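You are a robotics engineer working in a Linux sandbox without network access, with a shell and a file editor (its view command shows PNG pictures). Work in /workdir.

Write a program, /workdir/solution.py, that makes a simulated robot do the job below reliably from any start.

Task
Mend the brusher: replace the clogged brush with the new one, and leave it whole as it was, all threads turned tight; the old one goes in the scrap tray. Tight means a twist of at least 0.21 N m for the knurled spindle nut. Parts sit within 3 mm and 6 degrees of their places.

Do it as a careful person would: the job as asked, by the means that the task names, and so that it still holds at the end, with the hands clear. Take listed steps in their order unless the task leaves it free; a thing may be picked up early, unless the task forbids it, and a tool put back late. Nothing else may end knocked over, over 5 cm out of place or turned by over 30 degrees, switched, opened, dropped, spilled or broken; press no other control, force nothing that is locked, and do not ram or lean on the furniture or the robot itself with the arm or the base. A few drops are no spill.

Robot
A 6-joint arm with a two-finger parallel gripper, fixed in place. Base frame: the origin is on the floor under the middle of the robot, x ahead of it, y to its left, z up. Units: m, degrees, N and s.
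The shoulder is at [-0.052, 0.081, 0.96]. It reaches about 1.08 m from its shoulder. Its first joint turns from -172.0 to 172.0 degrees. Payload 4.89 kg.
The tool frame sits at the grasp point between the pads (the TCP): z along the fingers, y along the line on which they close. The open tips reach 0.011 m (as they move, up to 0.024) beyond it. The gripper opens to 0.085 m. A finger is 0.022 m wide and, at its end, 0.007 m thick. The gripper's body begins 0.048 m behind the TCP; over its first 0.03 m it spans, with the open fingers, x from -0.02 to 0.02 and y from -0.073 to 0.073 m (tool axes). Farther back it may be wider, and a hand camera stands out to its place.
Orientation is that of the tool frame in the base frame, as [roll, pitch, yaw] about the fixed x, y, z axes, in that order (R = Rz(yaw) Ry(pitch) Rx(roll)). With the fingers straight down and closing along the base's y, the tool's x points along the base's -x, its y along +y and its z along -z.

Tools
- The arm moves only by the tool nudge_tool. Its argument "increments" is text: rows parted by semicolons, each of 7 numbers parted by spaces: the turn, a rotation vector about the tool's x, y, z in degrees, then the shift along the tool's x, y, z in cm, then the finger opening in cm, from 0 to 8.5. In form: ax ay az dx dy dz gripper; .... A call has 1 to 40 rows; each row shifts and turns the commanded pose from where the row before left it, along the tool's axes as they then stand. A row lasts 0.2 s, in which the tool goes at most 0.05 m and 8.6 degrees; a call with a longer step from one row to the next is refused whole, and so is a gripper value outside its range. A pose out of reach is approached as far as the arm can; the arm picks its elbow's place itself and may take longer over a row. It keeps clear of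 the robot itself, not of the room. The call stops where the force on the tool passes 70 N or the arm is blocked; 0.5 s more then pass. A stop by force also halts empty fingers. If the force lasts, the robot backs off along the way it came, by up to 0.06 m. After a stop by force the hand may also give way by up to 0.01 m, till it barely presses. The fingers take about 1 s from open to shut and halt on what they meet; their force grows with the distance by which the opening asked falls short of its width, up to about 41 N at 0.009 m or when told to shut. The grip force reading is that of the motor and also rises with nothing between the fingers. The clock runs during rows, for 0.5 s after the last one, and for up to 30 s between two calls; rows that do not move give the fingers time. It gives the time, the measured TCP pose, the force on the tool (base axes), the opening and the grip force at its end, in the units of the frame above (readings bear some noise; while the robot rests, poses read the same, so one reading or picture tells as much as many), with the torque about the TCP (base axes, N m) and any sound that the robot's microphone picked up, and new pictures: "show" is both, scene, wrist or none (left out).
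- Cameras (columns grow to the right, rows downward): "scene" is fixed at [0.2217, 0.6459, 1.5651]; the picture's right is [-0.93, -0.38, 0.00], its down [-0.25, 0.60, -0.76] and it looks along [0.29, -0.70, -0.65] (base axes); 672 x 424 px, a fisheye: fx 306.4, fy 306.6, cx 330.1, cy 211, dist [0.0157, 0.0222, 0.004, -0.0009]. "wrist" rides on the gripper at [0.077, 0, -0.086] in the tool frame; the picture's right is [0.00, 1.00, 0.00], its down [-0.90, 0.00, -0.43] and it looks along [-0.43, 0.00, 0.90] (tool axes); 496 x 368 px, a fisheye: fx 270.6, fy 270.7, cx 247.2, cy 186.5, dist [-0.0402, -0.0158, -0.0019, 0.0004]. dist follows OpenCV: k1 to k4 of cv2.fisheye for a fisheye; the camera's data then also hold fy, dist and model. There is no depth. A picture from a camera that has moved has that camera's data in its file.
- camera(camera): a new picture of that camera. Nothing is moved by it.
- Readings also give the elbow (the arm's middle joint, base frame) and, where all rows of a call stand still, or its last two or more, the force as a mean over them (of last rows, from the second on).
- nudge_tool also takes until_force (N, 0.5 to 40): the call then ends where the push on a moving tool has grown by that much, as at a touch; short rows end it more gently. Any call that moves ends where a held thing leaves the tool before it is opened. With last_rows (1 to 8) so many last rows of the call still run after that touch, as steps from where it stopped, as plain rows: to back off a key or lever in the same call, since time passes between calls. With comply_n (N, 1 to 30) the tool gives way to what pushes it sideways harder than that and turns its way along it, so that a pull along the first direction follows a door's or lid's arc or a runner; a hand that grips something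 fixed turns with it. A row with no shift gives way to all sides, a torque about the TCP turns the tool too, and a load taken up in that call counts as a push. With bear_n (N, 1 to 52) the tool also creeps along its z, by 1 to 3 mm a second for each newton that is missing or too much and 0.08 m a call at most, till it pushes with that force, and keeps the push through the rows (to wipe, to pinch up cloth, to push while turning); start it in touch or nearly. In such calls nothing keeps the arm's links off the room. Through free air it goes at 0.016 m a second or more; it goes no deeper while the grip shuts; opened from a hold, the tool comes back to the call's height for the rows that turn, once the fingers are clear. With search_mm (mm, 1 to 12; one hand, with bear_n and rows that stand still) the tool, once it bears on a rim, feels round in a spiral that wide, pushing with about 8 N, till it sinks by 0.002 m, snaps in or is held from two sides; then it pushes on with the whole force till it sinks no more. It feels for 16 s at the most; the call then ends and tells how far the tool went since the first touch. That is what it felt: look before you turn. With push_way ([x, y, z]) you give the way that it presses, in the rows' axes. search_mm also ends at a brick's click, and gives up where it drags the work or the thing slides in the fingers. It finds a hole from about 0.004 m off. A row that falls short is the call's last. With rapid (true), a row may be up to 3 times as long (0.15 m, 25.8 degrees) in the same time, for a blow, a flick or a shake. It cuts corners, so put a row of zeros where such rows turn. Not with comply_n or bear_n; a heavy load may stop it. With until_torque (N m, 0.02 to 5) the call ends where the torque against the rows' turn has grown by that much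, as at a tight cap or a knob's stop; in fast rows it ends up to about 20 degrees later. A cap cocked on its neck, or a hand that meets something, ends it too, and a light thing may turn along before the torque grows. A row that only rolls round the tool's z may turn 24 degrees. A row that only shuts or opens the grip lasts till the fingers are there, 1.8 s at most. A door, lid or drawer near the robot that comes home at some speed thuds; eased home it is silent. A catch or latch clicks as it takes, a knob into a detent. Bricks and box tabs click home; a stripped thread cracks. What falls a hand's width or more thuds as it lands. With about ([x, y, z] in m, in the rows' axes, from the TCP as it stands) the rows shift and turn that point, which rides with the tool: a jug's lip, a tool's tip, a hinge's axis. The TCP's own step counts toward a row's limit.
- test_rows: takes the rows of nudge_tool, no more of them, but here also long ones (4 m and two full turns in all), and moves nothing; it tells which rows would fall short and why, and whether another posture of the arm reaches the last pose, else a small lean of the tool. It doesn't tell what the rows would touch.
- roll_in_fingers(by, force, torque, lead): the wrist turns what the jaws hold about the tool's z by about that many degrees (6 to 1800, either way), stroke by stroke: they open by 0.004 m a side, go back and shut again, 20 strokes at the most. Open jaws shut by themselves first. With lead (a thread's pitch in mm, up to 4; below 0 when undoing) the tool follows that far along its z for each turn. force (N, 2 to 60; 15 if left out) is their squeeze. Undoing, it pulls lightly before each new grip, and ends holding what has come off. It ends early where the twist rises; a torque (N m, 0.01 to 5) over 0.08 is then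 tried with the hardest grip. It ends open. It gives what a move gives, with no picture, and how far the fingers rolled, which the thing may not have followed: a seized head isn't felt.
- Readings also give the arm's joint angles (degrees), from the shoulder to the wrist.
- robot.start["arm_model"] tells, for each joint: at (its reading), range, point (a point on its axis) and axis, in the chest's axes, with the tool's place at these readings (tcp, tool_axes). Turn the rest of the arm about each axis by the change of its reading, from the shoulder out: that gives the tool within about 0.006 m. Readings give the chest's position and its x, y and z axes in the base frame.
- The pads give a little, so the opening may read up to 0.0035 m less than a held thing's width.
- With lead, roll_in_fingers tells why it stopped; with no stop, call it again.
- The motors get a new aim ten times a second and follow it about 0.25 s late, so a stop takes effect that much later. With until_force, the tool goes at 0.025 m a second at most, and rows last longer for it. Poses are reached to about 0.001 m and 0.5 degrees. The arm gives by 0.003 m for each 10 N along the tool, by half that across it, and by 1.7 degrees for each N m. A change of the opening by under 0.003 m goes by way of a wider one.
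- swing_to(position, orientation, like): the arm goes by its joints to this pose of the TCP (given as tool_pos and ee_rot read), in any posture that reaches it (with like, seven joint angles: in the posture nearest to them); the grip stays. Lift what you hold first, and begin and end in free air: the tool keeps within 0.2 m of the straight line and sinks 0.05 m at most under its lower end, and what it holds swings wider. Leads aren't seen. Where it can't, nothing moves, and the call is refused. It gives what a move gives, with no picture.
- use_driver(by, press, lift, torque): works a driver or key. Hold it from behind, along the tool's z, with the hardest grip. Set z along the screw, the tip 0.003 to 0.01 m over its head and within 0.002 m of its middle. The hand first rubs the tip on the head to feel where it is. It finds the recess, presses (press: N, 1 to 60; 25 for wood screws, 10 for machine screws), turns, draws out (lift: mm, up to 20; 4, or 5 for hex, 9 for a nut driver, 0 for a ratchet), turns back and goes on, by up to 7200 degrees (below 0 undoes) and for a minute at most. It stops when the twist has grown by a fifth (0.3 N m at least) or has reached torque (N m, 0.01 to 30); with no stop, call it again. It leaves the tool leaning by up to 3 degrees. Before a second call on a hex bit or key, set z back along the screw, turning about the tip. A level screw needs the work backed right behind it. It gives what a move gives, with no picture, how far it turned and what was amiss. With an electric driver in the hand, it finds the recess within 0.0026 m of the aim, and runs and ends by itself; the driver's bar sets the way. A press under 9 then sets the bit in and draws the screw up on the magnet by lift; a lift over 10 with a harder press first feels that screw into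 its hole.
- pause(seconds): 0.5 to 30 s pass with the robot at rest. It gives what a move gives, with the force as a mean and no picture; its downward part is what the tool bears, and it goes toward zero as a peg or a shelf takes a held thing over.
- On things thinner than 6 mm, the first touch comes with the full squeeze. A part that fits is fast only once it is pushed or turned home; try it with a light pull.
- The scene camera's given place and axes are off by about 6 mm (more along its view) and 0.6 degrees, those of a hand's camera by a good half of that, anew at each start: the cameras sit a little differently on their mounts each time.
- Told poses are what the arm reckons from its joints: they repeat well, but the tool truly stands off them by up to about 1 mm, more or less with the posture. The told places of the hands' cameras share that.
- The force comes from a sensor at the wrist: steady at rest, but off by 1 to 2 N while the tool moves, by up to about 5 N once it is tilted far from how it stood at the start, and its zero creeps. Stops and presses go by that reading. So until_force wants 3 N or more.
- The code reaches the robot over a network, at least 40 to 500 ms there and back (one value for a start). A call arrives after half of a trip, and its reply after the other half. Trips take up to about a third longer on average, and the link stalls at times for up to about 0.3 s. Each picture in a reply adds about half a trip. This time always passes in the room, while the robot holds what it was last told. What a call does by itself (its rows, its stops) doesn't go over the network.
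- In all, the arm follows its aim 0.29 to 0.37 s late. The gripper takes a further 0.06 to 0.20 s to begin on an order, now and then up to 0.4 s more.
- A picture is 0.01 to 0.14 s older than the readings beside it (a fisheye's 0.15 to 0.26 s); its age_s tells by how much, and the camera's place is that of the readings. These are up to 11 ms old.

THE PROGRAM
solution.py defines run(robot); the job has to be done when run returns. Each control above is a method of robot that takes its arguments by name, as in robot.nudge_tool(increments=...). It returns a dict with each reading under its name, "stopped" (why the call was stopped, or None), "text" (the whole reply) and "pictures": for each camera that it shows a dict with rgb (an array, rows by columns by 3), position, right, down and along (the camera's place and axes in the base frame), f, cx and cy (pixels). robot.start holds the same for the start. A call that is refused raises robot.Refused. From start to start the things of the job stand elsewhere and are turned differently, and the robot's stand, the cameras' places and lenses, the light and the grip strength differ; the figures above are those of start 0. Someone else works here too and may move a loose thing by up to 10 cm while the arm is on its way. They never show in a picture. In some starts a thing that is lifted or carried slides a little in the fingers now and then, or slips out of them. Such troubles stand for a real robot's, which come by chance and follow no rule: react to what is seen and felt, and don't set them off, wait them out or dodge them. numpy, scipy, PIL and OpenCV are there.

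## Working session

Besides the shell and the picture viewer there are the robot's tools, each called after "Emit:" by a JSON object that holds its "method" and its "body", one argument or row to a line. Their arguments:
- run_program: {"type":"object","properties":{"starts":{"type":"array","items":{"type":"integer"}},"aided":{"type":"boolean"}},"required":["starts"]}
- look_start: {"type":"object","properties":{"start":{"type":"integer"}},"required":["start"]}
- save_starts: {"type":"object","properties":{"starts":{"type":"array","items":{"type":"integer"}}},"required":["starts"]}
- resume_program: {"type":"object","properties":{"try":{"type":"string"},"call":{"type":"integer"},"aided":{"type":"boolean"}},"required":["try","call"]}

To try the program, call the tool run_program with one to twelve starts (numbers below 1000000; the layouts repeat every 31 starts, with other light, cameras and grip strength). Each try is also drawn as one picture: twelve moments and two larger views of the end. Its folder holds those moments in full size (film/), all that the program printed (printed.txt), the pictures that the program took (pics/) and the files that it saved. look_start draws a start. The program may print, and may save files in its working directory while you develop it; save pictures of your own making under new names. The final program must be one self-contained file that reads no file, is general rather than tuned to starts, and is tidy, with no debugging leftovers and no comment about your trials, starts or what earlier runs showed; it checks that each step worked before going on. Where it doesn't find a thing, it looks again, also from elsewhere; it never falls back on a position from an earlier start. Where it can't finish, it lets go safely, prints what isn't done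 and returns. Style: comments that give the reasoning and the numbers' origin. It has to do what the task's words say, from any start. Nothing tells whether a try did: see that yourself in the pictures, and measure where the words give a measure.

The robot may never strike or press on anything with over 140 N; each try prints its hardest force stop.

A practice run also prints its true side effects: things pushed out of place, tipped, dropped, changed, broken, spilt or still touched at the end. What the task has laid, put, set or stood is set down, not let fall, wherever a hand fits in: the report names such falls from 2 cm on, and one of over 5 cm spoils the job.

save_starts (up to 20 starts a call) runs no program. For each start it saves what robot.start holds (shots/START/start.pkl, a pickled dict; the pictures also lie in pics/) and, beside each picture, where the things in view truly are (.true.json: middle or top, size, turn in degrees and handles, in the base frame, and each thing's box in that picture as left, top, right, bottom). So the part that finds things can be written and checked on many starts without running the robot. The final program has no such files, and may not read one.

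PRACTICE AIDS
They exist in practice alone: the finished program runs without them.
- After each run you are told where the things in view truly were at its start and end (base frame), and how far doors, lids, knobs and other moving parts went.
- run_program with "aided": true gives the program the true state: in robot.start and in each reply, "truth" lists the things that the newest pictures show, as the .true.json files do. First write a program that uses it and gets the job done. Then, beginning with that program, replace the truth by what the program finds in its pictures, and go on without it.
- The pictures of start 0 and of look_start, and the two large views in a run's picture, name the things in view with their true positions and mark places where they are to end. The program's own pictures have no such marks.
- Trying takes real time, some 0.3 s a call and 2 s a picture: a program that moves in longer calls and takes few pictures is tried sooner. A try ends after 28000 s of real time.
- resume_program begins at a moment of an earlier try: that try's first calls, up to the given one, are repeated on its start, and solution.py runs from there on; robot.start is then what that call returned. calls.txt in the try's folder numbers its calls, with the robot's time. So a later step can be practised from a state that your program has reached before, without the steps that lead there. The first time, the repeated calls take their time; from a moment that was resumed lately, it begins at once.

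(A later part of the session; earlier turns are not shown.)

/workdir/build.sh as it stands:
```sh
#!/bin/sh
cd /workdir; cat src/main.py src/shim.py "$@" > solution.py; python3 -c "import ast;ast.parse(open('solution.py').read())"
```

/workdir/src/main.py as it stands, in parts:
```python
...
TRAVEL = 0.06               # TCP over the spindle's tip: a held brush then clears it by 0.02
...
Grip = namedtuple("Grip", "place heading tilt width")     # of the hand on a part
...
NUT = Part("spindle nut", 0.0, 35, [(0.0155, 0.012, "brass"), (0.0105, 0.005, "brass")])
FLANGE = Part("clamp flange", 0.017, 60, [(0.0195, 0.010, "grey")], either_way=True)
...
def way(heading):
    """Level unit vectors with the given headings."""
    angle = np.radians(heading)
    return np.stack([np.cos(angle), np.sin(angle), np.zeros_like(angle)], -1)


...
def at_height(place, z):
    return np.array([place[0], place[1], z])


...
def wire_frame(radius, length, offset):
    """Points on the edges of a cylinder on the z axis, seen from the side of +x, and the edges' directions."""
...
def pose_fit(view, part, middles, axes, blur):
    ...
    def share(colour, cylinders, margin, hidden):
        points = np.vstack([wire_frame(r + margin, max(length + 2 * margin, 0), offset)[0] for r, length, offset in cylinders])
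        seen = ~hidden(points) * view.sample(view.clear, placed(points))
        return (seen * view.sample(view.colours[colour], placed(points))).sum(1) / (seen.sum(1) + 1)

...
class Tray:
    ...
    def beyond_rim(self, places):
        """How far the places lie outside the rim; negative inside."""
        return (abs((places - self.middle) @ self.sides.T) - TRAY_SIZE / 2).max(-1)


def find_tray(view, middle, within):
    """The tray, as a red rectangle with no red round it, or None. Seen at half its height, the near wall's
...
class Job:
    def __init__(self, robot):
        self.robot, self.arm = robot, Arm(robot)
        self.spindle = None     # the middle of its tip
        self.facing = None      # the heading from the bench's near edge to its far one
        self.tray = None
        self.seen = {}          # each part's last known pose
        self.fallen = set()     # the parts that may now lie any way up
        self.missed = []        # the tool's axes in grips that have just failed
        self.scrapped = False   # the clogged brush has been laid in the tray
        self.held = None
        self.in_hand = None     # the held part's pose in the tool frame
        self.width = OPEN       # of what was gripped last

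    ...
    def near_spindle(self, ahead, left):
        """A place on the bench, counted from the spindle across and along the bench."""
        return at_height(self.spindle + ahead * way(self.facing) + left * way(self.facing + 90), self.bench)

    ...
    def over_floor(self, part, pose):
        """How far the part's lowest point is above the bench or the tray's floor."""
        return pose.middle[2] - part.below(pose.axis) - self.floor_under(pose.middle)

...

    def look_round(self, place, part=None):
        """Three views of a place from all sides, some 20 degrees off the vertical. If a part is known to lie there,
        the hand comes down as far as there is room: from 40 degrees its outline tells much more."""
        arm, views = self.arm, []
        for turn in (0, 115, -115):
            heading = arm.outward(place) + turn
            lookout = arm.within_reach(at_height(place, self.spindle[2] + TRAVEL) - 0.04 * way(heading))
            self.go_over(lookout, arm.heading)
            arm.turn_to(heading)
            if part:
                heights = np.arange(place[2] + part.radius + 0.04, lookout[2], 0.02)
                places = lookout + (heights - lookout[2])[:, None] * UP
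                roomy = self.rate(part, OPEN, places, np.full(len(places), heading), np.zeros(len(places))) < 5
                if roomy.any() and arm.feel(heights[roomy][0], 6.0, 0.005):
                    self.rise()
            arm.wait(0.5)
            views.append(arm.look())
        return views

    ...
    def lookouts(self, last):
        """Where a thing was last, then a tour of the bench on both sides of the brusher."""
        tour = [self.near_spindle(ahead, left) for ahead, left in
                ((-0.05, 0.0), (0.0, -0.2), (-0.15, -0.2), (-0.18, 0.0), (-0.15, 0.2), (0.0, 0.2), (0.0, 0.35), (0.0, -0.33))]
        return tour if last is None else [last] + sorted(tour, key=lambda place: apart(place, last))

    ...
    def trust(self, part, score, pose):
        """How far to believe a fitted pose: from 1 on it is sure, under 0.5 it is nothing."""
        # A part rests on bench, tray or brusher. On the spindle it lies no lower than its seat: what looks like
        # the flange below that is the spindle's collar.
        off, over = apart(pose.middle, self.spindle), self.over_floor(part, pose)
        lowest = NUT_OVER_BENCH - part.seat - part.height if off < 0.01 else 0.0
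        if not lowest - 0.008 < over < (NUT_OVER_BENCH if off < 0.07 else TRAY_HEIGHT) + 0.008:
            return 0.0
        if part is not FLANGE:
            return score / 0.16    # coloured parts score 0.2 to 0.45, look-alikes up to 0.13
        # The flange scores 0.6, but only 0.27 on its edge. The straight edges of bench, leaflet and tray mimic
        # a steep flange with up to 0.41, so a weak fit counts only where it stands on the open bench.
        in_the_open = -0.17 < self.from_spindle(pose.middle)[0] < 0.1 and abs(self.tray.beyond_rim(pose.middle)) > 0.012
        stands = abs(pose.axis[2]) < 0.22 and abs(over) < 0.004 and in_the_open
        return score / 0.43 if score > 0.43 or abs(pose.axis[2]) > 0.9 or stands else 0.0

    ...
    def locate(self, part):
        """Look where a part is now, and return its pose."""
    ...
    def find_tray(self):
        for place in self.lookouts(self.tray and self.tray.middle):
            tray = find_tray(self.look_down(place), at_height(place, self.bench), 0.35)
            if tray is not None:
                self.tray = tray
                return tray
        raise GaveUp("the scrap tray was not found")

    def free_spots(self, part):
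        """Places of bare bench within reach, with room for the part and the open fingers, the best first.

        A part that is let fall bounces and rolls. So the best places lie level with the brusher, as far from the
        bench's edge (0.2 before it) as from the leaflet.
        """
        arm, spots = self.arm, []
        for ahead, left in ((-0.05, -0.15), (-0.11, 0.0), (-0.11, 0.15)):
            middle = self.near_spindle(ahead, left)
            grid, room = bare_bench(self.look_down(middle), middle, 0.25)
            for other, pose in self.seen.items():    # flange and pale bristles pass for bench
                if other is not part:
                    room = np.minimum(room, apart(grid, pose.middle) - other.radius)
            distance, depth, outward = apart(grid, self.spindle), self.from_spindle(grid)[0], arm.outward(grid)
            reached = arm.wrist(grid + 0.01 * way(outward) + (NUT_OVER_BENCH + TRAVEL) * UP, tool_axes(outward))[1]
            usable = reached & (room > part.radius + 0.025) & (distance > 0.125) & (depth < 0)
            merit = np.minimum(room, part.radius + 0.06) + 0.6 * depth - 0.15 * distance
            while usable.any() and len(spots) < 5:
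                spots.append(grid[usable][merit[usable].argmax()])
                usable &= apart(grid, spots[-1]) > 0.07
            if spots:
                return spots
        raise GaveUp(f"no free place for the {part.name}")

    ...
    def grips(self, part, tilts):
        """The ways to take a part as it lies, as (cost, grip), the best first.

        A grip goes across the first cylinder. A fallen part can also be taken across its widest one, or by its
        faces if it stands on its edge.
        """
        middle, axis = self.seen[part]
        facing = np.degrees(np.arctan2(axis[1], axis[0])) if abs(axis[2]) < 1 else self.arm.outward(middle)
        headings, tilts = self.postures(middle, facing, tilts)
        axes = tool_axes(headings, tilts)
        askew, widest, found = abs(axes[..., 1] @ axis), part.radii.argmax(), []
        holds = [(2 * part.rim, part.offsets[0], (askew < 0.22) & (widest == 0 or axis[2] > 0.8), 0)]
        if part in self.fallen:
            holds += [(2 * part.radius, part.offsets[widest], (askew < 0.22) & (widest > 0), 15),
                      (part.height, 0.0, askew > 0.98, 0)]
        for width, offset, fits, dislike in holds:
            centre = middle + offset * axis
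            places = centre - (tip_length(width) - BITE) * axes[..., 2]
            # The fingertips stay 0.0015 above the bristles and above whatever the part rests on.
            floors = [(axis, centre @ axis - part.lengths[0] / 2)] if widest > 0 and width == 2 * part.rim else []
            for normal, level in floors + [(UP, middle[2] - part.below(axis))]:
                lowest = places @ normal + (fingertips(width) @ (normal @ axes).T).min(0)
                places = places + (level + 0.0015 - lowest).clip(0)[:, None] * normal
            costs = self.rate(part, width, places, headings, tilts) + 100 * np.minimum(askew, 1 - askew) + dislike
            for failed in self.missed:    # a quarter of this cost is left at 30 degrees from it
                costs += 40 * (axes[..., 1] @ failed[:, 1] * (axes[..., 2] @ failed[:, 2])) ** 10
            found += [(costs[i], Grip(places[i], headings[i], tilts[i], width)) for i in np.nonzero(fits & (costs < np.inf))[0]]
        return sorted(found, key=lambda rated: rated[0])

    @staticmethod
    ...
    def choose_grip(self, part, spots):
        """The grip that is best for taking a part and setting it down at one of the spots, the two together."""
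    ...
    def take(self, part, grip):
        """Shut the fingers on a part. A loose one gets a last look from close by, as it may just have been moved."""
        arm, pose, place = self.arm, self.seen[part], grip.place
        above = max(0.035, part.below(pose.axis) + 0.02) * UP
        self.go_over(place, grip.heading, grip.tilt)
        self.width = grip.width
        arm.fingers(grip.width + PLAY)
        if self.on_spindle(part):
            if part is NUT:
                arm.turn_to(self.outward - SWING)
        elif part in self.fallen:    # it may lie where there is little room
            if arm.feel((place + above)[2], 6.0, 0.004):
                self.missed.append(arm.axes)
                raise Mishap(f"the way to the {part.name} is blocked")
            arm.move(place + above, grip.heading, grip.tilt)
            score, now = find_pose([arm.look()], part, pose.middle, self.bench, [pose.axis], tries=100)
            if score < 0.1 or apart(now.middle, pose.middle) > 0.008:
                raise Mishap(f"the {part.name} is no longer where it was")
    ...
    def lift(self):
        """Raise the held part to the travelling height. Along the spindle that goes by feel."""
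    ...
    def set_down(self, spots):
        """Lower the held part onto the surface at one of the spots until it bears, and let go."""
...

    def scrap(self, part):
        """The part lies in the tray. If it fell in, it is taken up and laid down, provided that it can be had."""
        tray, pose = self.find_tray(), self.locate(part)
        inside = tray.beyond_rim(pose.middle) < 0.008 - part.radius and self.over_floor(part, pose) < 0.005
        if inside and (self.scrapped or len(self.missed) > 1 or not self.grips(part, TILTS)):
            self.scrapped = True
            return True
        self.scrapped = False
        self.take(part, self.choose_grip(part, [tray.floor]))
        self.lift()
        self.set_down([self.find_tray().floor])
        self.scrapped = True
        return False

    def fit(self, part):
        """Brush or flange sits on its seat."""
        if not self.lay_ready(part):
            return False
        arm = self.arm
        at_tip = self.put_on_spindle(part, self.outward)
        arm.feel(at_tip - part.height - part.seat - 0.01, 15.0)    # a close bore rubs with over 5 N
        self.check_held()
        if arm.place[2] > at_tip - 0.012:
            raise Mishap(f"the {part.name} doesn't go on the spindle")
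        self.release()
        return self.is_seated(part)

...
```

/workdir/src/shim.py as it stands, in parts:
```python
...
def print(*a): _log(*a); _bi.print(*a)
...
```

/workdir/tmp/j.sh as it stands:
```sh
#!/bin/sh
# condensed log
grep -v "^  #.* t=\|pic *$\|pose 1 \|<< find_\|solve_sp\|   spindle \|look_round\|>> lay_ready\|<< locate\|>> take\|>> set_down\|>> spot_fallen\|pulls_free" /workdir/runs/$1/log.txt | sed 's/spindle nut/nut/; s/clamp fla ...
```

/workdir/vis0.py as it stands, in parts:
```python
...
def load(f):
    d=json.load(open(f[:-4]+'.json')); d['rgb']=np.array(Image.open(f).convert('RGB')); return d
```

View /workdir/tmp/m.png

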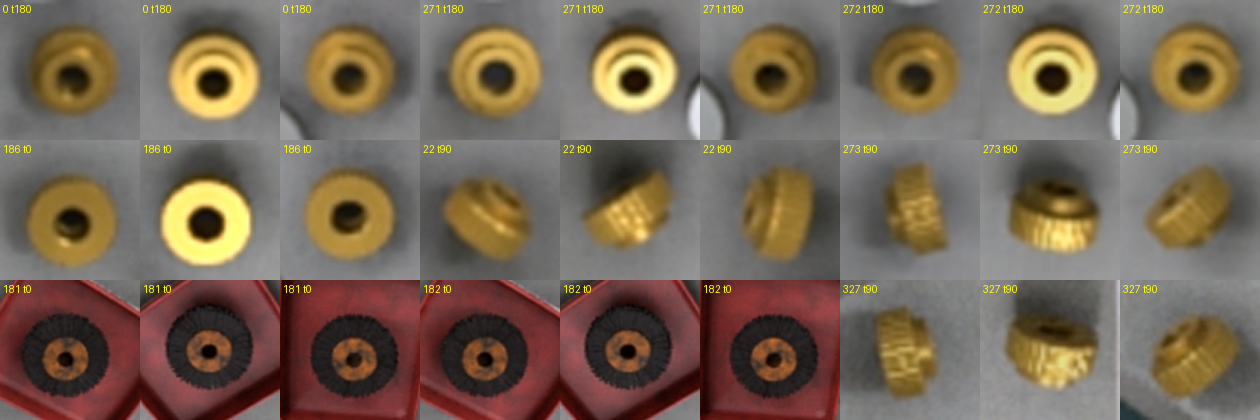

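```bash
cd /workdir && python3 - <<'EOF'
import pickle,numpy as np
R=pickle.load(open('tmp/t17.pkl','rb')); print(len(R))
near=[(round(float(r['s']),2),bool(r['true']),int(r['lean']),np.round(r['ab'],3).tolist()) for r in R if np.hypot(*r['ab'])<0.115 and abs(r['over'])<0.004 and r['s']>0.2 and 26<r['lean']<154]
print(sorted(near,reverse=True)[:15])
EOF
grep -h "pose 3 clamp" runs/032_start*/log.txt runs/031_start*/log.txt runs/028_start*/log.txt | wc -l
python3 - <<'EOF'
import re,glob,numpy as np
# all logged steep flange fits low down near the plate
for f in glob.glob('/workdir/runs/02[3-8]_*/log.txt')+glob.glob('/workdir/runs/03[12]_*/log.txt'):
    sp=None; got=set(); T=None
    for l in open(f):
        m=re.match(r'\s+spindle \[(.*?)\]',l)
        if m: sp=np.array(m[1].split(),float)
        m=re.search(r'pic.*\bfl (\[.*?\])',l)
        if m: T=np.array(eval(m[1]))
        m=re.match(r'\s+pose 3 clamp flange (\S+) \[(.*?)\] \[.*?\] (\d+)',l)
        if m:
            p=np.array(m[2].split(),float)
            if np.hypot(*(p-sp)[:2])<0.12 and p[2]<0.77 and 26<int(m[3])<154 and np.linalg.norm(p-T)>0.012: got.add((float(m[1]),int(m[3])//10*10,round(float(np.hypot(*(p-sp)[:2])),2)))
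    if got: print(f[14:-8],sorted(got,reverse=True)[:4])
EOF
```

```text
1007
[(0.34, True, 141, [-0.095, -0.045]), (0.3, True, 90, [-0.022, 0.109]), (0.3, True, 90, [-0.022, 0.109]), (0.29, True, 80, [-0.019, 0.111]), (0.28, True, 90, [-0.022, 0.11]), (0.27, True, 90, [-0.022, 0.11]), (0.27, True, 86, [-0.023, 0.11]), (0.27, False, 105, [0.009, -0.072]), (0.26, False, 140, [-0.081, 0.03]), (0.25, True, 102, [-0.019, 0.113]), (0.25, True, 101, [-0.018, 0.112]), (0.24, False, 125, [-0.052, 0.082]), (0.24, False, 62, [-0.017, 0.095]), (0.23, True, 88, [-0.022, 0.109]), (0.23, True, 88, [-0.022, 0.108])]
303
023_start1 [(0.19, 90, 0.09), (0.19, 80, 0.08), (0.09, 100, 0.09)]
028_start12 [(0.33, 40, 0.1), (0.24, 90, 0.12), (0.22, 60, 0.08), (0.2, 80, 0.09)]
028_start8 [(0.33, 50, 0.08), (0.18, 110, 0.07), (0.18, 90, 0.08)]
025_start13 [(0.22, 100, 0.11), (0.21, 110, 0.1), (0.2, 100, 0.1), (0.19, 80, 0.1)]
```

```bash
cd /workdir && python3 - <<'EOF'
p='src/main.py'
s=open(p).read()
def rep(a,b,n=1):
    global s
    assert s.count(a)==n,(a,s.count(a))
    s=s.replace(a,b)
rep("abs(pose.axis[2]) < 0.22 and","abs(pose.axis[2]) < 0.35 and")
rep('''    def look_round(self, place, part=None):
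        """Three views of a place from all sides, some 20 degrees off the vertical. If a part is known to lie there,
        the hand comes down as far as there is room: from 40 degrees its outline tells much more."""
''','''    def look_round(self, place, part=None):
        """Three views of a place from all sides, some 20 degrees off the vertical. From up there the nut is 30 px
        wide, too small to tell how it lies: for it the hand comes down as far as there is room, to 40 degrees."""
''')
rep("            if part:\n                heights","            if part is NUT:\n                heights")
rep("at_height(place, self.spindle[2] + TRAVEL) - 0.04 * way(heading)","at_height(place, self.spindle[2] + TRAVEL) - 0.035 * way(heading)")
rep("# coloured parts score 0.2 to 0.45, look-alikes up to 0.13","# coloured parts score 0.2 to 0.45, look-alikes up to 0.13")
open(p,'w').write(s)
EOF
./build.sh && echo ok
```

```text
ok
```

Emit:
{"method": "run_program", "body": {
  "starts": [101,102,103,110,111,112,113,114,115,116,117,118],
  "aided": true
}}

```text
start 101: the program ran to its end; ended at 605 s after 265 calls; force stops 0; side effects: none; picture: runs/033_start101/film.png
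truly, at the start (base frame, m): new brush middle [0.673, 0.312, 0.752], turned -21.0 degrees; clamp flange middle [0.6, 0.458, 0.861], turned -45.0 degrees; knurled spindle nut middle [0.6, 0.458, 0.874], turned -45.0 degrees; clogged brush middle [0.6, 0.458, 0.844], turned -45.0 degrees; scrap tray top [0.409, 0.598, 0.744], turned -76.0 degrees; blue plug middle [0.175, 0.671, 0.747], turned -45.0 degrees; yellow plug middle [0.232, 0.727, 0.747], turned -45.0 degrees; green plug middle [0.175, 0.727, 0.747], turned -45.0 degrees; scrap tray middle [0.409, 0.598, 0.755], turned -76.0 degrees; red plug middle [0.232, 0.784, 0.747], turned -45.0 degrees
truly, at the end (base frame, m): new brush middle [0.6, 0.459, 0.844], turned -7.0 degrees; clamp flange middle [0.6, 0.459, 0.861], turned 17.0 degrees; knurled spindle nut middle [0.6, 0.458, 0.874], turned -38.0 degrees; clogged brush middle [0.412, 0.599, 0.756], turned -25.0 degrees; scrap tray top [0.409, 0.598, 0.744], turned -76.0 degrees; scrap tray middle [0.409, 0.598, 0.755], turned -76.0 degrees; yellow plug middle [0.232, 0.727, 0.747], turned -45.0 degrees; blue plug middle [0.175, 0.671, 0.747], turned -45.0 degrees; red plug middle [0.232, 0.784, 0.747], turned -45.0 degrees; green plug middle [0.175, 0.727, 0.747], turned -45.0 degrees; leaflet middle [0.758, 0.715, 0.873], turned -51.0 degrees
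The nut bears a twist of 0.39 N m.
Done: the new brush is fitted, the nut is tight and the clogged brush is in the tray.
END clock 604.3 calls 265

start 102: the program ran to its end; ended at 675 s after 329 calls; force stops 0; side effects: none; picture: runs/033_start102/film.png
truly, at the start (base frame, m): new brush middle [0.85, -0.473, 0.752], turned -126.0 degrees; clamp flange middle [0.898, -0.2, 0.861], turned -90.0 degrees; knurled spindle nut middle [0.898, -0.2, 0.874], turned -90.0 degrees; clogged brush middle [0.898, -0.2, 0.844], turned -90.0 degrees; scrap tray top [0.932, -0.019, 0.744], turned -127.0 degrees
truly, at the end (base frame, m): new brush middle [0.898, -0.2, 0.844], turned -128.0 degrees; clamp flange middle [0.897, -0.2, 0.861], turned -95.0 degrees; knurled spindle nut middle [0.898, -0.2, 0.874], turned -53.0 degrees; clogged brush middle [0.928, -0.02, 0.756], turned -78.0 degrees; scrap tray top [0.932, -0.019, 0.744], turned -127.0 degrees; scrap tray middle [0.932, -0.019, 0.755], turned -127.0 degrees; leaflet middle [1.188, -0.069, 0.873], turned -77.0 degrees; yellow plug middle [0.828, 0.25, 0.747], turned -90.0 degrees; red plug middle [0.868, 0.29, 0.747], turned -90.0 degrees; blue plug middle [0.748, 0.25, 0.747], turned -90.0 degrees; green plug middle [0.788, 0.29, 0.747], turned -90.0 degrees
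The nut bears a twist of 0.40 N m.
Done: the new brush is fitted, the nut is tight and the clogged brush is in the tray.
END clock 674.6 calls 329

start 103: the program ran to its end; ended at 740 s after 389 calls; force stops 0; side effects: none; picture: runs/033_start103/film.png
truly, at the start (base frame, m): new brush middle [0.75, 0.301, 0.752], turned 112.0 degrees; clamp flange middle [0.776, 0.423, 0.861], turned -45.0 degrees; knurled spindle nut middle [0.776, 0.423, 0.874], turned -45.0 degrees; clogged brush middle [0.776, 0.423, 0.844], turned -45.0 degrees; scrap tray top [0.636, 0.513, 0.744], turned -25.0 degrees
truly, at the end (base frame, m): new brush middle [0.776, 0.423, 0.844], turned 92.0 degrees; clamp flange middle [0.776, 0.423, 0.861], turned -38.0 degrees; knurled spindle nut middle [0.776, 0.423, 0.874], turned -14.0 degrees; clogged brush middle [0.636, 0.512, 0.756], turned -35.0 degrees; scrap tray top [0.636, 0.513, 0.744], turned -25.0 degrees; scrap tray middle [0.636, 0.513, 0.755], turned -25.0 degrees; yellow plug middle [0.409, 0.692, 0.747], turned -45.0 degrees; leaflet middle [0.965, 0.621, 0.873], turned -62.0 degrees; blue plug middle [0.352, 0.635, 0.747], turned -45.0 degrees; red plug middle [0.409, 0.748, 0.747], turned -45.0 degrees; green plug middle [0.352, 0.692, 0.747], turned -45.0 degrees
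Trying again: stopped in row 9: the held thing left the tool; the commanded pose is now the measured one.
Trying again: stopped in row 11: the held thing left the tool; the commanded pose is now the measured one.
The nut bears a twist of 0.37 N m.
Done: the new brush is fitted, the nut is tight and the clogged brush is in the tray.
END clock 739.6 calls 389

start 110: the program ran to its end; ended at 592 s after 278 calls; force stops 0; side effects: none; picture: runs/033_start110/film.png
truly, at the start (base frame, m): new brush middle [0.775, 0.282, 0.752], turned 34.0 degrees; clamp flange middle [0.6, 0.458, 0.861], turned -45.0 degrees; knurled spindle nut middle [0.6, 0.458, 0.874], turned -45.0 degrees; clogged brush middle [0.6, 0.458, 0.844], turned -45.0 degrees; scrap tray top [0.405, 0.554, 0.744], turned -75.0 degrees; blue plug middle [0.175, 0.671, 0.747], turned -45.0 degrees
truly, at the end (base frame, m): new brush middle [0.6, 0.459, 0.844], turned 56.0 degrees; clamp flange middle [0.599, 0.458, 0.861], turned -44.0 degrees; knurled spindle nut middle [0.6, 0.458, 0.874], turned -20.0 degrees; clogged brush middle [0.404, 0.551, 0.756], turned -28.0 degrees; scrap tray top [0.405, 0.554, 0.744], turned -75.0 degrees; scrap tray middle [0.405, 0.554, 0.755], turned -75.0 degrees; yellow plug middle [0.232, 0.727, 0.747], turned -45.0 degrees; blue plug middle [0.175, 0.671, 0.747], turned -45.0 degrees; green plug middle [0.175, 0.727, 0.747], turned -45.0 degrees; red plug middle [0.232, 0.784, 0.747], turned -45.0 degrees; leaflet middle [0.833, 0.635, 0.873], turned -52.0 degrees
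The nut bears a twist of 0.35 N m.
Done: the new brush is fitted, the nut is tight and the clogged brush is in the tray.
END clock 590.9 calls 278

start 111: the program ran to its end; ended at 671 s after 277 calls; force stops 0; side effects: none; picture: runs/033_start111/film.png
truly, at the start (base frame, m): new brush middle [0.82, 0.241, 0.752], turned 146.0 degrees; clamp flange middle [0.741, 0.317, 0.861], turned -45.0 degrees; knurled spindle nut middle [0.741, 0.317, 0.874], turned -45.0 degrees; clogged brush middle [0.741, 0.317, 0.844], turned -45.0 degrees; scrap tray top [0.61, 0.425, 0.744], turned -69.0 degrees; blue plug middle [0.316, 0.529, 0.747], turned -45.0 degrees; yellow plug middle [0.373, 0.586, 0.747], turned -45.0 degrees; green plug middle [0.316, 0.586, 0.747], turned -45.0 degrees; red plug middle [0.373, 0.642, 0.747], turned -45.0 degrees; scrap tray middle [0.61, 0.425, 0.755], turned -69.0 degrees
truly, at the end (base frame, m): new brush middle [0.741, 0.317, 0.844], turned 48.0 degrees; clamp flange middle [0.741, 0.317, 0.861], turned -31.0 degrees; knurled spindle nut middle [0.741, 0.317, 0.874], turned -35.0 degrees; clogged brush middle [0.61, 0.423, 0.756], turned -33.0 degrees; scrap tray top [0.61, 0.425, 0.744], turned -69.0 degrees; scrap tray middle [0.61, 0.425, 0.755], turned -69.0 degrees; leaflet middle [0.921, 0.51, 0.873], turned -32.0 degrees; yellow plug middle [0.373, 0.586, 0.747], turned -45.0 degrees; blue plug middle [0.316, 0.529, 0.747], turned -45.0 degrees; red plug middle [0.373, 0.642, 0.747], turned -45.0 degrees; green plug middle [0.316, 0.586, 0.747], turned -45.0 degrees
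The nut bears a twist of 0.32 N m.
Done: the new brush is fitted, the nut is tight and the clogged brush is in the tray.
END clock 670.4 calls 277

start 112: the program ran to its end; ended at 754 s after 370 calls; force stops 0; side effects: bm worn was dropped, not set down; picture: runs/033_start112/film.png
truly, at the start (base frame, m): new brush middle [0.887, 0.355, 0.752], turned 46.0 degrees; clamp flange middle [0.635, 0.494, 0.861], turned -45.0 degrees; knurled spindle nut middle [0.635, 0.494, 0.874], turned -45.0 degrees; clogged brush middle [0.635, 0.494, 0.844], turned -45.0 degrees; scrap tray top [0.443, 0.617, 0.744], turned -27.0 degrees
truly, at the end (base frame, m): new brush middle [0.635, 0.494, 0.844], turned 63.0 degrees; clamp flange middle [0.635, 0.493, 0.861], turned -28.0 degrees; knurled spindle nut middle [0.635, 0.494, 0.874], turned -4.0 degrees; clogged brush middle [0.443, 0.615, 0.756], turned -35.0 degrees; scrap tray top [0.444, 0.617, 0.744], turned -26.0 degrees; scrap tray middle [0.444, 0.617, 0.755], turned -26.0 degrees; yellow plug middle [0.267, 0.762, 0.747], turned -45.0 degrees; blue plug middle [0.211, 0.706, 0.747], turned -45.0 degrees; leaflet middle [0.724, 0.738, 0.873], turned -42.0 degrees; red plug middle [0.267, 0.819, 0.747], turned -45.0 degrees; green plug middle [0.211, 0.762, 0.747], turned -45.0 degrees
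Trying again: stopped in row 10: the held thing left the tool; the commanded pose is now the measured one.
Trying again: stopped in row 11: the held thing left the tool; the commanded pose is now the measured one.
The nut bears a twist of 0.32 N m.
Done: the new brush is fitted, the nut is tight and the clogged brush is in the tray.
END clock 753.8 calls 370

start 113: the program ran to its end; ended at 581 s after 296 calls; force stops 0; side effects: none; picture: runs/033_start113/film.png
truly, at the start (base frame, m): new brush middle [0.877, 0.354, 0.752], turned 59.0 degrees; clamp flange middle [0.741, 0.529, 0.861], turned -45.0 degrees; knurled spindle nut middle [0.741, 0.529, 0.874], turned -45.0 degrees; clogged brush middle [0.741, 0.529, 0.844], turned -45.0 degrees; scrap tray top [0.62, 0.69, 0.744], turned -66.0 degrees
truly, at the end (base frame, m): new brush middle [0.741, 0.53, 0.844], turned 71.0 degrees; clamp flange middle [0.741, 0.53, 0.861], turned 16.0 degrees; knurled spindle nut middle [0.741, 0.529, 0.874], turned -129.0 degrees; clogged brush middle [0.621, 0.686, 0.756], turned -31.0 degrees; scrap tray top [0.62, 0.69, 0.744], turned -66.0 degrees; scrap tray middle [0.62, 0.69, 0.755], turned -66.0 degrees; yellow plug middle [0.373, 0.798, 0.747], turned -45.0 degrees; leaflet middle [0.954, 0.672, 0.873], turned -52.0 degrees; red plug middle [0.373, 0.855, 0.747], turned -45.0 degrees; blue plug middle [0.316, 0.741, 0.747], turned -45.0 degrees; green plug middle [0.316, 0.798, 0.747], turned -45.0 degrees
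The nut bears a twist of 0.38 N m.
Done: the new brush is fitted, the nut is tight and the clogged brush is in the tray.
END clock 580.7 calls 296

start 114: the program ran to its end; ended at 522 s after 288 calls; force stops 0; side effects: none; picture: runs/033_start114/film.png
truly, at the start (base frame, m): new brush middle [0.913, 0.214, 0.752], turned 160.0 degrees; clamp flange middle [0.776, 0.352, 0.861], turned -45.0 degrees; knurled spindle nut middle [0.776, 0.352, 0.874], turned -45.0 degrees; clogged brush middle [0.776, 0.352, 0.844], turned -45.0 degrees; scrap tray top [0.604, 0.406, 0.744], turned -10.0 degrees; blue plug middle [0.352, 0.564, 0.747], turned -45.0 degrees; green plug middle [0.352, 0.621, 0.747], turned -45.0 degrees; yellow plug middle [0.409, 0.621, 0.747], turned -45.0 degrees
truly, at the end (base frame, m): new brush middle [0.776, 0.353, 0.844], turned 171.0 degrees; clogged brush middle [0.605, 0.405, 0.756], turned -37.0 degrees; scrap tray top [0.604, 0.406, 0.744], turned -10.0 degrees; scrap tray middle [0.604, 0.406, 0.755], turned -10.0 degrees; yellow plug middle [0.409, 0.621, 0.747], turned -45.0 degrees; blue plug middle [0.352, 0.564, 0.747], turned -45.0 degrees; green plug middle [0.352, 0.621, 0.747], turned -45.0 degrees; red plug middle [0.409, 0.678, 0.747], turned -45.0 degrees; leaflet middle [0.96, 0.58, 0.873], turned -63.0 degrees
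The nut bears a twist of 0.32 N m.
Done: the new brush is fitted, the nut is tight and the clogged brush is in the tray.
END clock 522.0 calls 288

start 115: the program ran to its end; ended at 557 s after 282 calls; force stops 0; side effects: none; picture: runs/033_start115/film.png
truly, at the start (base frame, m): new brush middle [0.84, 0.38, 0.752], turned -95.0 degrees; clamp flange middle [0.741, 0.459, 0.861], turned -45.0 degrees; knurled spindle nut middle [0.741, 0.459, 0.874], turned -45.0 degrees; clogged brush middle [0.741, 0.459, 0.844], turned -45.0 degrees; scrap tray top [0.641, 0.602, 0.744], turned -59.0 degrees
truly, at the end (base frame, m): new brush middle [0.741, 0.459, 0.844], turned -74.0 degrees; clamp flange middle [0.741, 0.459, 0.861], turned -34.0 degrees; knurled spindle nut middle [0.741, 0.459, 0.874], turned -32.0 degrees; clogged brush middle [0.641, 0.604, 0.756], turned -33.0 degrees; scrap tray top [0.641, 0.602, 0.744], turned -59.0 degrees; scrap tray middle [0.641, 0.602, 0.755], turned -59.0 degrees; leaflet middle [0.939, 0.686, 0.873], turned -40.0 degrees; yellow plug middle [0.373, 0.727, 0.747], turned -45.0 degrees; red plug middle [0.373, 0.784, 0.747], turned -45.0 degrees; blue plug middle [0.316, 0.671, 0.747], turned -45.0 degrees; green plug middle [0.316, 0.727, 0.747], turned -45.0 degrees
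The nut bears a twist of 0.31 N m.
Done: the new brush is fitted, the nut is tight and the clogged brush is in the tray.
END clock 556.3 calls 282

start 116: the program ran to its end; ended at 684 s after 303 calls; force stops 0; side effects: none; picture: runs/033_start116/film.png
truly, at the start (base frame, m): new brush middle [0.859, 0.442, 0.752], turned 83.0 degrees; clamp flange middle [0.741, 0.459, 0.861], turned -45.0 degrees; knurled spindle nut middle [0.741, 0.459, 0.874], turned -45.0 degrees; clogged brush middle [0.741, 0.459, 0.844], turned -45.0 degrees; scrap tray top [0.603, 0.606, 0.744], turned -69.0 degrees
truly, at the end (base frame, m): new brush middle [0.741, 0.459, 0.844], turned 100.0 degrees; clamp flange middle [0.741, 0.459, 0.861], turned -49.0 degrees; knurled spindle nut middle [0.741, 0.458, 0.874], turned -37.0 degrees; clogged brush middle [0.606, 0.603, 0.756], turned -32.0 degrees; scrap tray top [0.603, 0.606, 0.744], turned -69.0 degrees; scrap tray middle [0.603, 0.606, 0.755], turned -69.0 degrees; leaflet middle [0.896, 0.68, 0.873], turned -51.0 degrees; yellow plug middle [0.373, 0.727, 0.747], turned -45.0 degrees; red plug middle [0.373, 0.784, 0.747], turned -45.0 degrees; blue plug middle [0.316, 0.671, 0.747], turned -45.0 degrees; green plug middle [0.316, 0.727, 0.747], turned -45.0 degrees
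The nut bears a twist of 0.31 N m.
Done: the new brush is fitted, the nut is tight and the clogged brush is in the tray.
END clock 683.0 calls 303

start 117: the program ran to its end; ended at 581 s after 292 calls; force stops 0; side effects: none; picture: runs/033_start117/film.png
truly, at the start (base frame, m): new brush middle [0.823, 0.162, 0.752], turned 90.0 degrees; clamp flange middle [0.741, 0.388, 0.861], turned -45.0 degrees; knurled spindle nut middle [0.741, 0.388, 0.874], turned -45.0 degrees; clogged brush middle [0.741, 0.388, 0.844], turned -45.0 degrees; scrap tray top [0.614, 0.493, 0.744], turned -51.0 degrees
truly, at the end (base frame, m): new brush middle [0.741, 0.388, 0.844], turned 103.0 degrees; clamp flange middle [0.741, 0.388, 0.861], turned -32.0 degrees; knurled spindle nut middle [0.741, 0.388, 0.874], turned -34.0 degrees; clogged brush middle [0.613, 0.492, 0.756], turned -34.0 degrees; scrap tray top [0.614, 0.493, 0.744], turned -51.0 degrees; scrap tray middle [0.614, 0.493, 0.755], turned -51.0 degrees; yellow plug middle [0.373, 0.657, 0.747], turned -45.0 degrees; leaflet middle [0.899, 0.691, 0.873], turned -29.0 degrees; blue plug middle [0.316, 0.6, 0.747], turned -45.0 degrees; red plug middle [0.373, 0.713, 0.747], turned -45.0 degrees; green plug middle [0.316, 0.656, 0.747], turned -45.0 degrees
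Trying again: the spindle nut is no longer where it was.
The nut bears a twist of 0.31 N m.
Done: the new brush is fitted, the nut is tight and the clogged brush is in the tray.
END clock 580.7 calls 292

start 118: the program ran to its end; ended at 679 s after 327 calls; force stops 0; side effects: none; picture: runs/033_start118/film.png
truly, at the start (base frame, m): new brush middle [0.791, 0.248, 0.752], turned -108.0 degrees; clamp flange middle [0.741, 0.388, 0.861], turned -45.0 degrees; knurled spindle nut middle [0.741, 0.388, 0.874], turned -45.0 degrees; clogged brush middle [0.741, 0.388, 0.844], turned -45.0 degrees; scrap tray top [0.569, 0.561, 0.744], turned -20.0 degrees
truly, at the end (base frame, m): new brush middle [0.741, 0.388, 0.844], turned -90.0 degrees; clamp flange middle [0.741, 0.388, 0.861], turned -43.0 degrees; knurled spindle nut middle [0.741, 0.388, 0.874], turned -36.0 degrees; clogged brush middle [0.569, 0.56, 0.756], turned -28.0 degrees; scrap tray top [0.569, 0.561, 0.744], turned -20.0 degrees; scrap tray middle [0.569, 0.561, 0.755], turned -20.0 degrees; yellow plug middle [0.373, 0.657, 0.747], turned -45.0 degrees; red plug middle [0.373, 0.713, 0.747], turned -45.0 degrees; blue plug middle [0.316, 0.6, 0.747], turned -45.0 degrees; green plug middle [0.316, 0.656, 0.747], turned -45.0 degrees; leaflet middle [0.987, 0.465, 0.873], turned -40.0 degrees
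Trying again: the clamp flange slipped out.
Trying again: the spindle nut is no longer where it was.
The nut bears a twist of 0.35 N m.
Done: the new brush is fitted, the nut is tight and the clogged brush is in the tray.
END clock 678.6 calls 327
```

```bash
cd /workdir && sh tmp/j.sh 033_start112 150 | sed -n '1,34p' | grep -v "pose 3"; grep -B3 "held thing" runs/033_start112/log.txt | grep "#" | cut -c1-130 | grep -v "n=1 "; ls runs/033_start112; grep -i -A3 "side eff\|dropped\|fell" runs/033_start112/printed.txt | head; echo; grep "pic.*\(nut\|fl\) \[" runs/033_start114/log.txt | tail -3 | cut -c1-150
```

```text
 #3 pic new [0.887, 0.355, 0.752] y46.0 t0; fl [0.635, 0.494, 0.861] y-45.0 t0; nut [0.635, 0.494, 0.874] y-45.0 t0; old [0.635, 0.494, 0.844] y-45.0 
 #5 pic tray [0.443, 0.617, 0.755] y-27.0 t0
<< free_spots nut -> [[0.729, 0.396], [0.777, 0.344], [0.677, 0.348], [0.769, 0.272], [0.509, 0.512]]
<< choose_grip nut [[0.729, 0.396], [0.777, 0.344], [0.677, 0.348], [0.769, 0.272], [0.509, 0.512]] -> ([0.6347 0.4939 0.8922],30.4872,0.0000,0.0310)
 #99 pic nut [0.728, 0.396, 0.748] y-176.0 t0
<< free_spots fl -> [[0.785, 0.328], [0.717, 0.3], [0.653, 0.336], [0.769, 0.252], [0.509, 0.512]]
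<< choose_grip fl [[0.785, 0.328], [0.717, 0.3], [0.653, 0.336], [0.769, 0.252], [0.509, 0.512]] -> ([0.6347 0.4939 0.8798],30.4872,0.0000,0.0390)
 #118 pic fl [0.784, 0.328, 0.745] y-43.0 t0
>> scrap old
<< choose_grip old [[0.447, 0.619]] -> ([0.6347 0.4939 0.8683],30.4872,0.0000,0.0352)
Trying again: stopped in row 10: the held thing left the tool; the commanded pose is now the measured one.
>> clear_hand 
>> scrap old
 #136 pic old [0.426, 0.64, 0.756] y-63.0 t0; tray [0.444, 0.618, 0.755] y-26.0 t0
<< spot_fallen old [0.4476 0.6187 0.9184] -> (1.2135,([0.4269 0.6401 0.7565],[-0.0473 0.0218 0.9986]))
<< choose_grip old [[0.451, 0.619]] -> ([0.4269 0.6401 0.7803],4.7181,0.0000,0.0352)
Trying again: stopped in row 11: the held thing left the tool; the commanded pose is now the measured one.
>> clear_hand 
>> scrap old
 #172 pic old [0.426, 0.637, 0.756] y-82.0 t0; tray [0.444, 0.617, 0.755] y-26.0 t0
<< spot_fallen old [0.4257 0.64 0.9175] -> (1.3576,([0.4273 0.637 0.7566],[-0.0537 -0.0019 0.9986]))
<< choose_grip old [[0.451, 0.619]] -> ([0.4273 0.637 0.7803],4.5301,0.0000,0.0352)
 #206 pic old [0.452, 0.619, 0.918] y-36.0 t0
>> scrap old
 #214 pic old [0.443, 0.615, 0.756] y-35.0 t0
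>> fit new
<< free_spots new -> [[0.657, 0.316], [0.761, 0.216], [0.705, 0.26], [0.861, 0.164]]
<< choose_grip new [[0.657, 0.316], [0.761, 0.216], [0.705, 0.26], [0.861, 0.164]] -> ([0.8853 0.3541 0.7772],14.6354,5.0000,0.0352)
  #129 t=254.4 n=16 {'until_force': 20.0} p=[0.6347, 0.4943, 0.9291] e=[-179.8, 0.0, -149.5] F=[0.2, 0.5, -1.0] T=[-0.08, 0.03, -0
  #130 t=255.8 n=3  p=[0.6347, 0.494, 0.9416] e=[-179.8, -0.1, -149.5] F=[0.3, 0.2, -0.9] T=[-0.04, 0.04, -0.02] g=0.0349/39.7 j6=
  #131 t=258.6 n=10  p=[0.4475, 0.6188, 0.9432] e=[-180.0, 0.2, -132.6] F=[0.2, -0.2, -0.4] T=[0.03, 0.03, 0.0] g=0.0221/0.1 j6=-0
  #164 t=325.8 n=3  p=[0.4253, 0.6404, 0.8037] e=[-179.9, 0.2, -175.2] F=[0.6, 0.0, 0.5] T=[0.0, 0.1, 0.01] g=0.0512/0.0 j6=45.1  
  #165 t=328.2 n=8 {'until_force': 5.0} p=[0.4257, 0.6405, 0.7804] e=[-179.8, 0.2, -175.2] F=[0.1, 0.4, 0.2] T=[-0.07, 0.02, 0.0] 
  #167 t=333.0 n=11  p=[0.426, 0.6399, 0.9426] e=[179.7, -0.1, -175.2] F=[-0.3, 0.5, -0.5] T=[-0.1, -0.03, -0.01] g=0.0221/0.0 j6=
calls.txt
film
film.png
log.txt
pics
printed.txt
solution.py

  #194 pic new [0.776, 0.353, 0.844] y172.0 t0; fl [0.777, 0.352, 0.861] y-30.0 t0
  #202 pic nut [0.83, 0.239, 0.749] y-178.0 t0
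  #286 pic new [0.776, 0.353, 0.844] y171.0 t0; fl [0.777, 0.352, 0.861] y-31.0 t0; nut [0.776, 0.352, 0.874] y-10.0 t0
```

View /workdir/runs/033_start114/film.png

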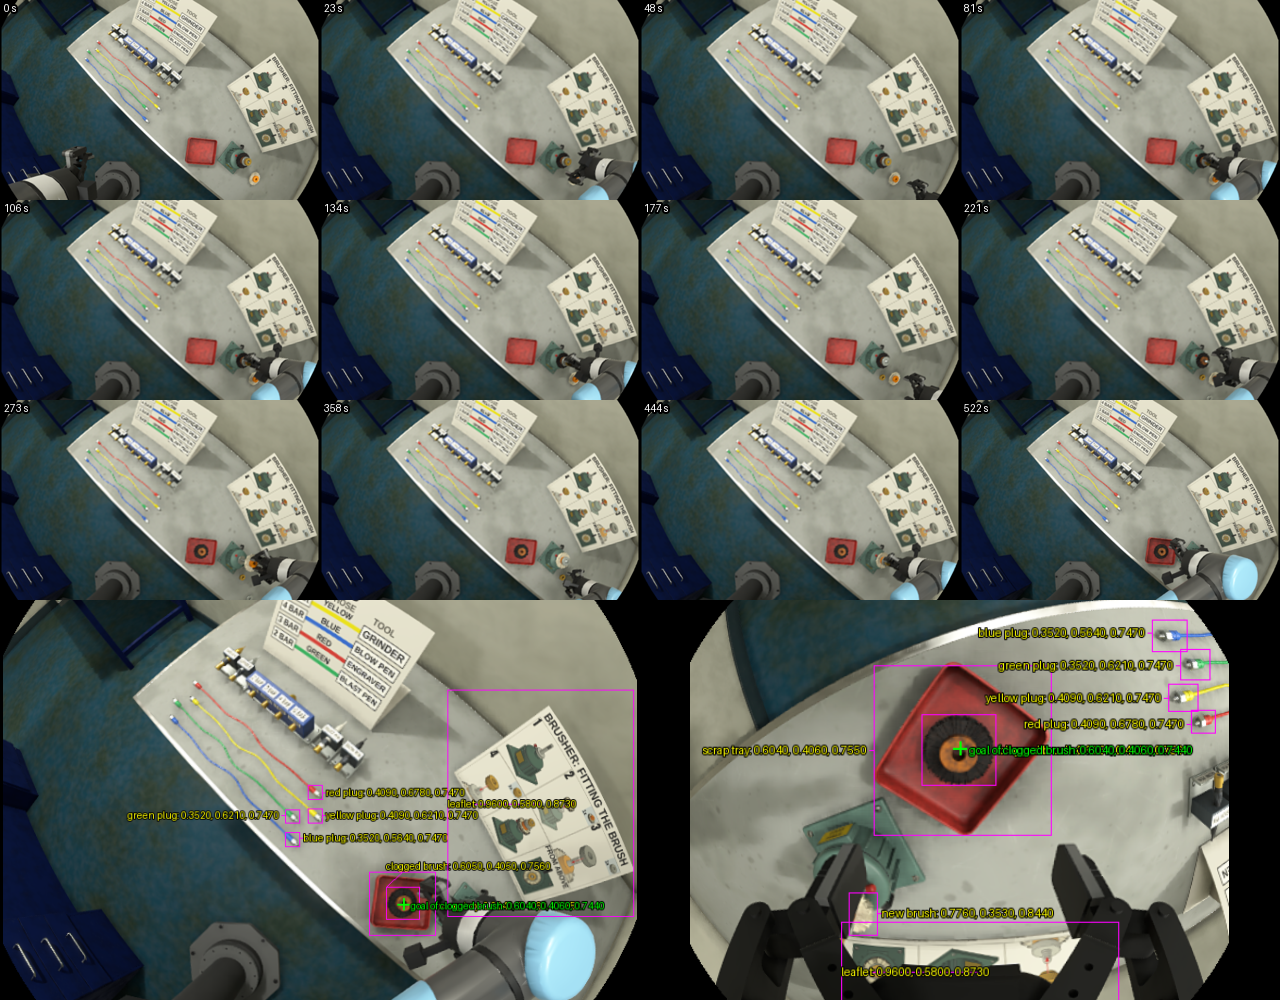

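```bash
cd /workdir && grep -n "#13[12] \|#16[678] \|#20[0-9] \|#21[0-4] " runs/033_start112/log.txt | sed 's/ e=\[[^]]*\]//; s/ T=\[[^]]*\]//; s/the commanded pose.*one//' | cut -c1-190; cat tmp/traydrop.py
```

```text
187:  #131 t=258.6 n=10  p=[0.4475, 0.6188, 0.9432] F=[0.2, -0.2, -0.4] g=0.0221/0.1 j6=-0.1 stopped in row 10: the held thing left the tool;  ['heard: thud']
190:  #132 t=261.2 n=1 {'seconds': 2.0} p=[0.4476, 0.6188, 0.9432] F=[-0.1, 0.1, -0.2] g=0.0221/0.1 j6=-0.1  
237:  #166 t=329.8 n=1  p=[0.4258, 0.6405, 0.7807] F=[0.5, -0.1, 1.1] g=0.0349/39.7 j6=44.9  
238:  #167 t=333.0 n=11  p=[0.426, 0.6399, 0.9426] F=[-0.3, 0.5, -0.5] g=0.0221/0.0 j6=44.9 stopped in row 11: the held thing left the tool;  ['heard: thud']
241:  #168 t=335.6 n=1 {'seconds': 2.0} p=[0.426, 0.6399, 0.9426] F=[-0.3, 0.3, -0.6] g=0.0221/0.0 j6=44.9  
285:  #200 pic 
287:  #201 t=402.2 n=3  p=[0.426, 0.6373, 0.8031] F=[-0.3, 0.0, 0.3] g=0.0512/0.1 j6=44.9  
288:  #202 t=404.6 n=8 {'until_force': 5.0} p=[0.426, 0.6369, 0.7803] F=[0.2, -0.3, 1.0] g=0.0512/0.0 j6=44.9  
289:  #203 t=406.2 n=1  p=[0.426, 0.6369, 0.7805] F=[0.8, -0.7, 0.9] g=0.0358/39.6 j6=44.9  
290:  #204 t=409.2 n=11  p=[0.4259, 0.6373, 0.9422] F=[0.5, -0.4, -0.8] g=0.0358/39.6 j6=45.0  
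291:  #205 t=412.2 n=11  p=[0.4513, 0.6193, 0.9424] F=[0.2, 0.1, -0.3] g=0.0355/40.1 j6=0.2  
292:  #206 pic old [0.452, 0.619, 0.918] y-36.0 t0
295:  #207 t=414.4 n=3  p=[0.4427, 0.615, 0.9427] F=[0.3, -0.3, -0.1] g=0.0355/39.5 j6=0.0  
296:  #208 t=417.0 n=9  p=[0.4425, 0.6148, 0.8222] F=[0.0, 0.1, -0.2] g=0.0355/40.1 j6=0.0  
297:  #209 t=422.3 n=25 {'until_force': 4.0} p=[0.4428, 0.615, 0.7805] F=[0.2, 0.0, 0.8] g=0.0355/40.1 j6=0.0 stopped in row 23: the force on the tool changed by as much as was asked; the co
298:  #210 t=423.7 n=1  p=[0.4428, 0.615, 0.7805] F=[0.3, 0.0, 0.2] g=0.0515/0.1 j6=0.0  
299:  #211 t=426.7 n=11  p=[0.4434, 0.6147, 0.9424] F=[0.1, 0.1, -1.0] g=0.0515/0.1 j6=-0.2  
300:  #212 t=428.1 n=1  p=[0.4434, 0.6147, 0.9424] F=[0.3, 0.1, -0.7] g=0.0851/0.1 j6=-0.2  
302:  #213 t=429.6 n=3  p=[0.4435, 0.6148, 0.9425] F=[0.0, -0.4, -0.3] g=0.0851/0.1 j6=0.3  
303:  #214 pic old [0.443, 0.615, 0.756] y-35.0 t0

def _run(robot):
    job = Job(robot); arm = job.arm
    job.find_spindle()
    for step, part in ((job.look_over, NEW_BRUSH), (job.lay_ready, NUT), (job.lay_ready, FLANGE)):
        job.keep_trying(step, part)
    part = OLD_BRUSH
    job.locate(part); job.take(part, job.choose_grip(part, job.tray.floor)); job.lift(); job.find_tray()
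    arm.fingers(OPEN); job.fallen.add(part); job.release(); arm.wait(2.0)
    if job.spindle[0] > 0.76: job.keep_trying(job.scrap, part)
```

```bash
cd /workdir && python3 - <<'EOF'
p='src/main.py'
s=open(p).read()
def rep(a,b,n=1):
    global s
    assert s.count(a)==n,(a,s.count(a))
    s=s.replace(a,b)
old=s[s.index("    def scrap(self, part):"):s.index("    def fit(self, part):")]
rep(old,'''    def scrap(self, part):
        """The part lies on the tray's floor."""
        tray, pose = self.find_tray(), self.locate(part)
        if tray.beyond_rim(pose.middle) < 0.008 - part.radius and self.over_floor(part, pose) < 0.005:
            return True
        self.take(part, self.choose_grip(part, [tray.floor]))
        self.lift()
        self.set_down([self.find_tray().floor])
        return False

''')
rep('''        self.scrapped = False   # the clogged brush has been laid in the tray
''','')
rep("A part that is let fall bounces and rolls.","A part that slips out bounces and rolls.")
rep('''        if part is not FLANGE:
            return score / 0.16 ''','''        if part is not FLANGE:
            return score / 0.16 ''')
open(p,'w').write(s)
EOF
grep -n "scrapped" src/main.py; awk 'length>125{print FILENAME": "FNR": "length}' src/main.py; grep -n -i "trial\|start [0-9]\|run[s ]\|debug\|truth\|open(" src/main.py; cp src/main.py solution.py; python3 -c "
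import ast,sys
src=open('solution.py').read(); t=ast.parse(src)
names={n.id for n in ast.walk(t) if isinstance(n,ast.Name) and isinstance(n.ctx,ast.Load)}|{n.attr for n in ast.walk(t) if isinstance(n,ast.Attribute) and isinstance(n.ctx,ast.Load)}
defs=[n.name for n in ast.walk(t) if isinstance(n,(ast.FunctionDef,ast.ClassDef))]+[x.id for n in t.body if isinstance(n,ast.Assign) for x in n.targets]
print('unused:',[d for d in defs if d not in names and not d.startswith('__')])
"; wc -l solution.py
```

```text
src/main.py: 390: 127
src/main.py: 820: 126
src/main.py: 1017: 128
40:SWING = 150                 # a stroke runs between these readings of the last joint, whose range is 170
544:        """Run through the poses, a row each. Returns why it was stopped, or None."""
1211:            if count > 10 and max(twists) < 0.06:    # it still runs free
unused: ['run']
1382 solution.py
```

```bash
cd /workdir && python3 - <<'EOF'
p='src/main.py'
s=open(p).read()
def rep(a,b,n=1):
    global s
    assert s.count(a)==n,(a,s.count(a))
    s=s.replace(a,b)
rep('''        points = np.vstack([wire_frame(r + margin, max(length + 2 * margin, 0), offset)[0] for r, length, offset in cylinders])
''','''        points = np.vstack([wire_frame(radius + margin, max(length + 2 * margin, 0), offset)[0]
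                            for radius, length, offset in cylinders])
''')
rep('''        tour = [self.near_spindle(ahead, left) for ahead, left in
                ((-0.05, 0.0), (0.0, -0.2), (-0.15, -0.2), (-0.18, 0.0), (-0.15, 0.2), (0.0, 0.2), (0.0, 0.35), (0.0, -0.33))]
''','''        tour = [self.near_spindle(ahead, left) for ahead, left in ((-0.05, 0.0), (0.0, -0.2), (-0.15, -0.2), (-0.18, 0.0),
                                                                   (-0.15, 0.2), (0.0, 0.2), (0.0, 0.35), (0.0, -0.33))]
''')
rep('''            found += [(costs[i], Grip(places[i], headings[i], tilts[i], width)) for i in np.nonzero(fits & (costs < np.inf))[0]]
''','''            found += [(costs[i], Grip(places[i], headings[i], tilts[i], width))
                      for i in np.flatnonzero(fits & (costs < np.inf))]
''')
open(p,'w').write(s)
EOF
cp src/main.py solution.py && python3 -c "import solution" && md5sum solution.py
```

```text
29c0c0ea92f2b1e562cd8fceb40dfdb0  solution.py
```

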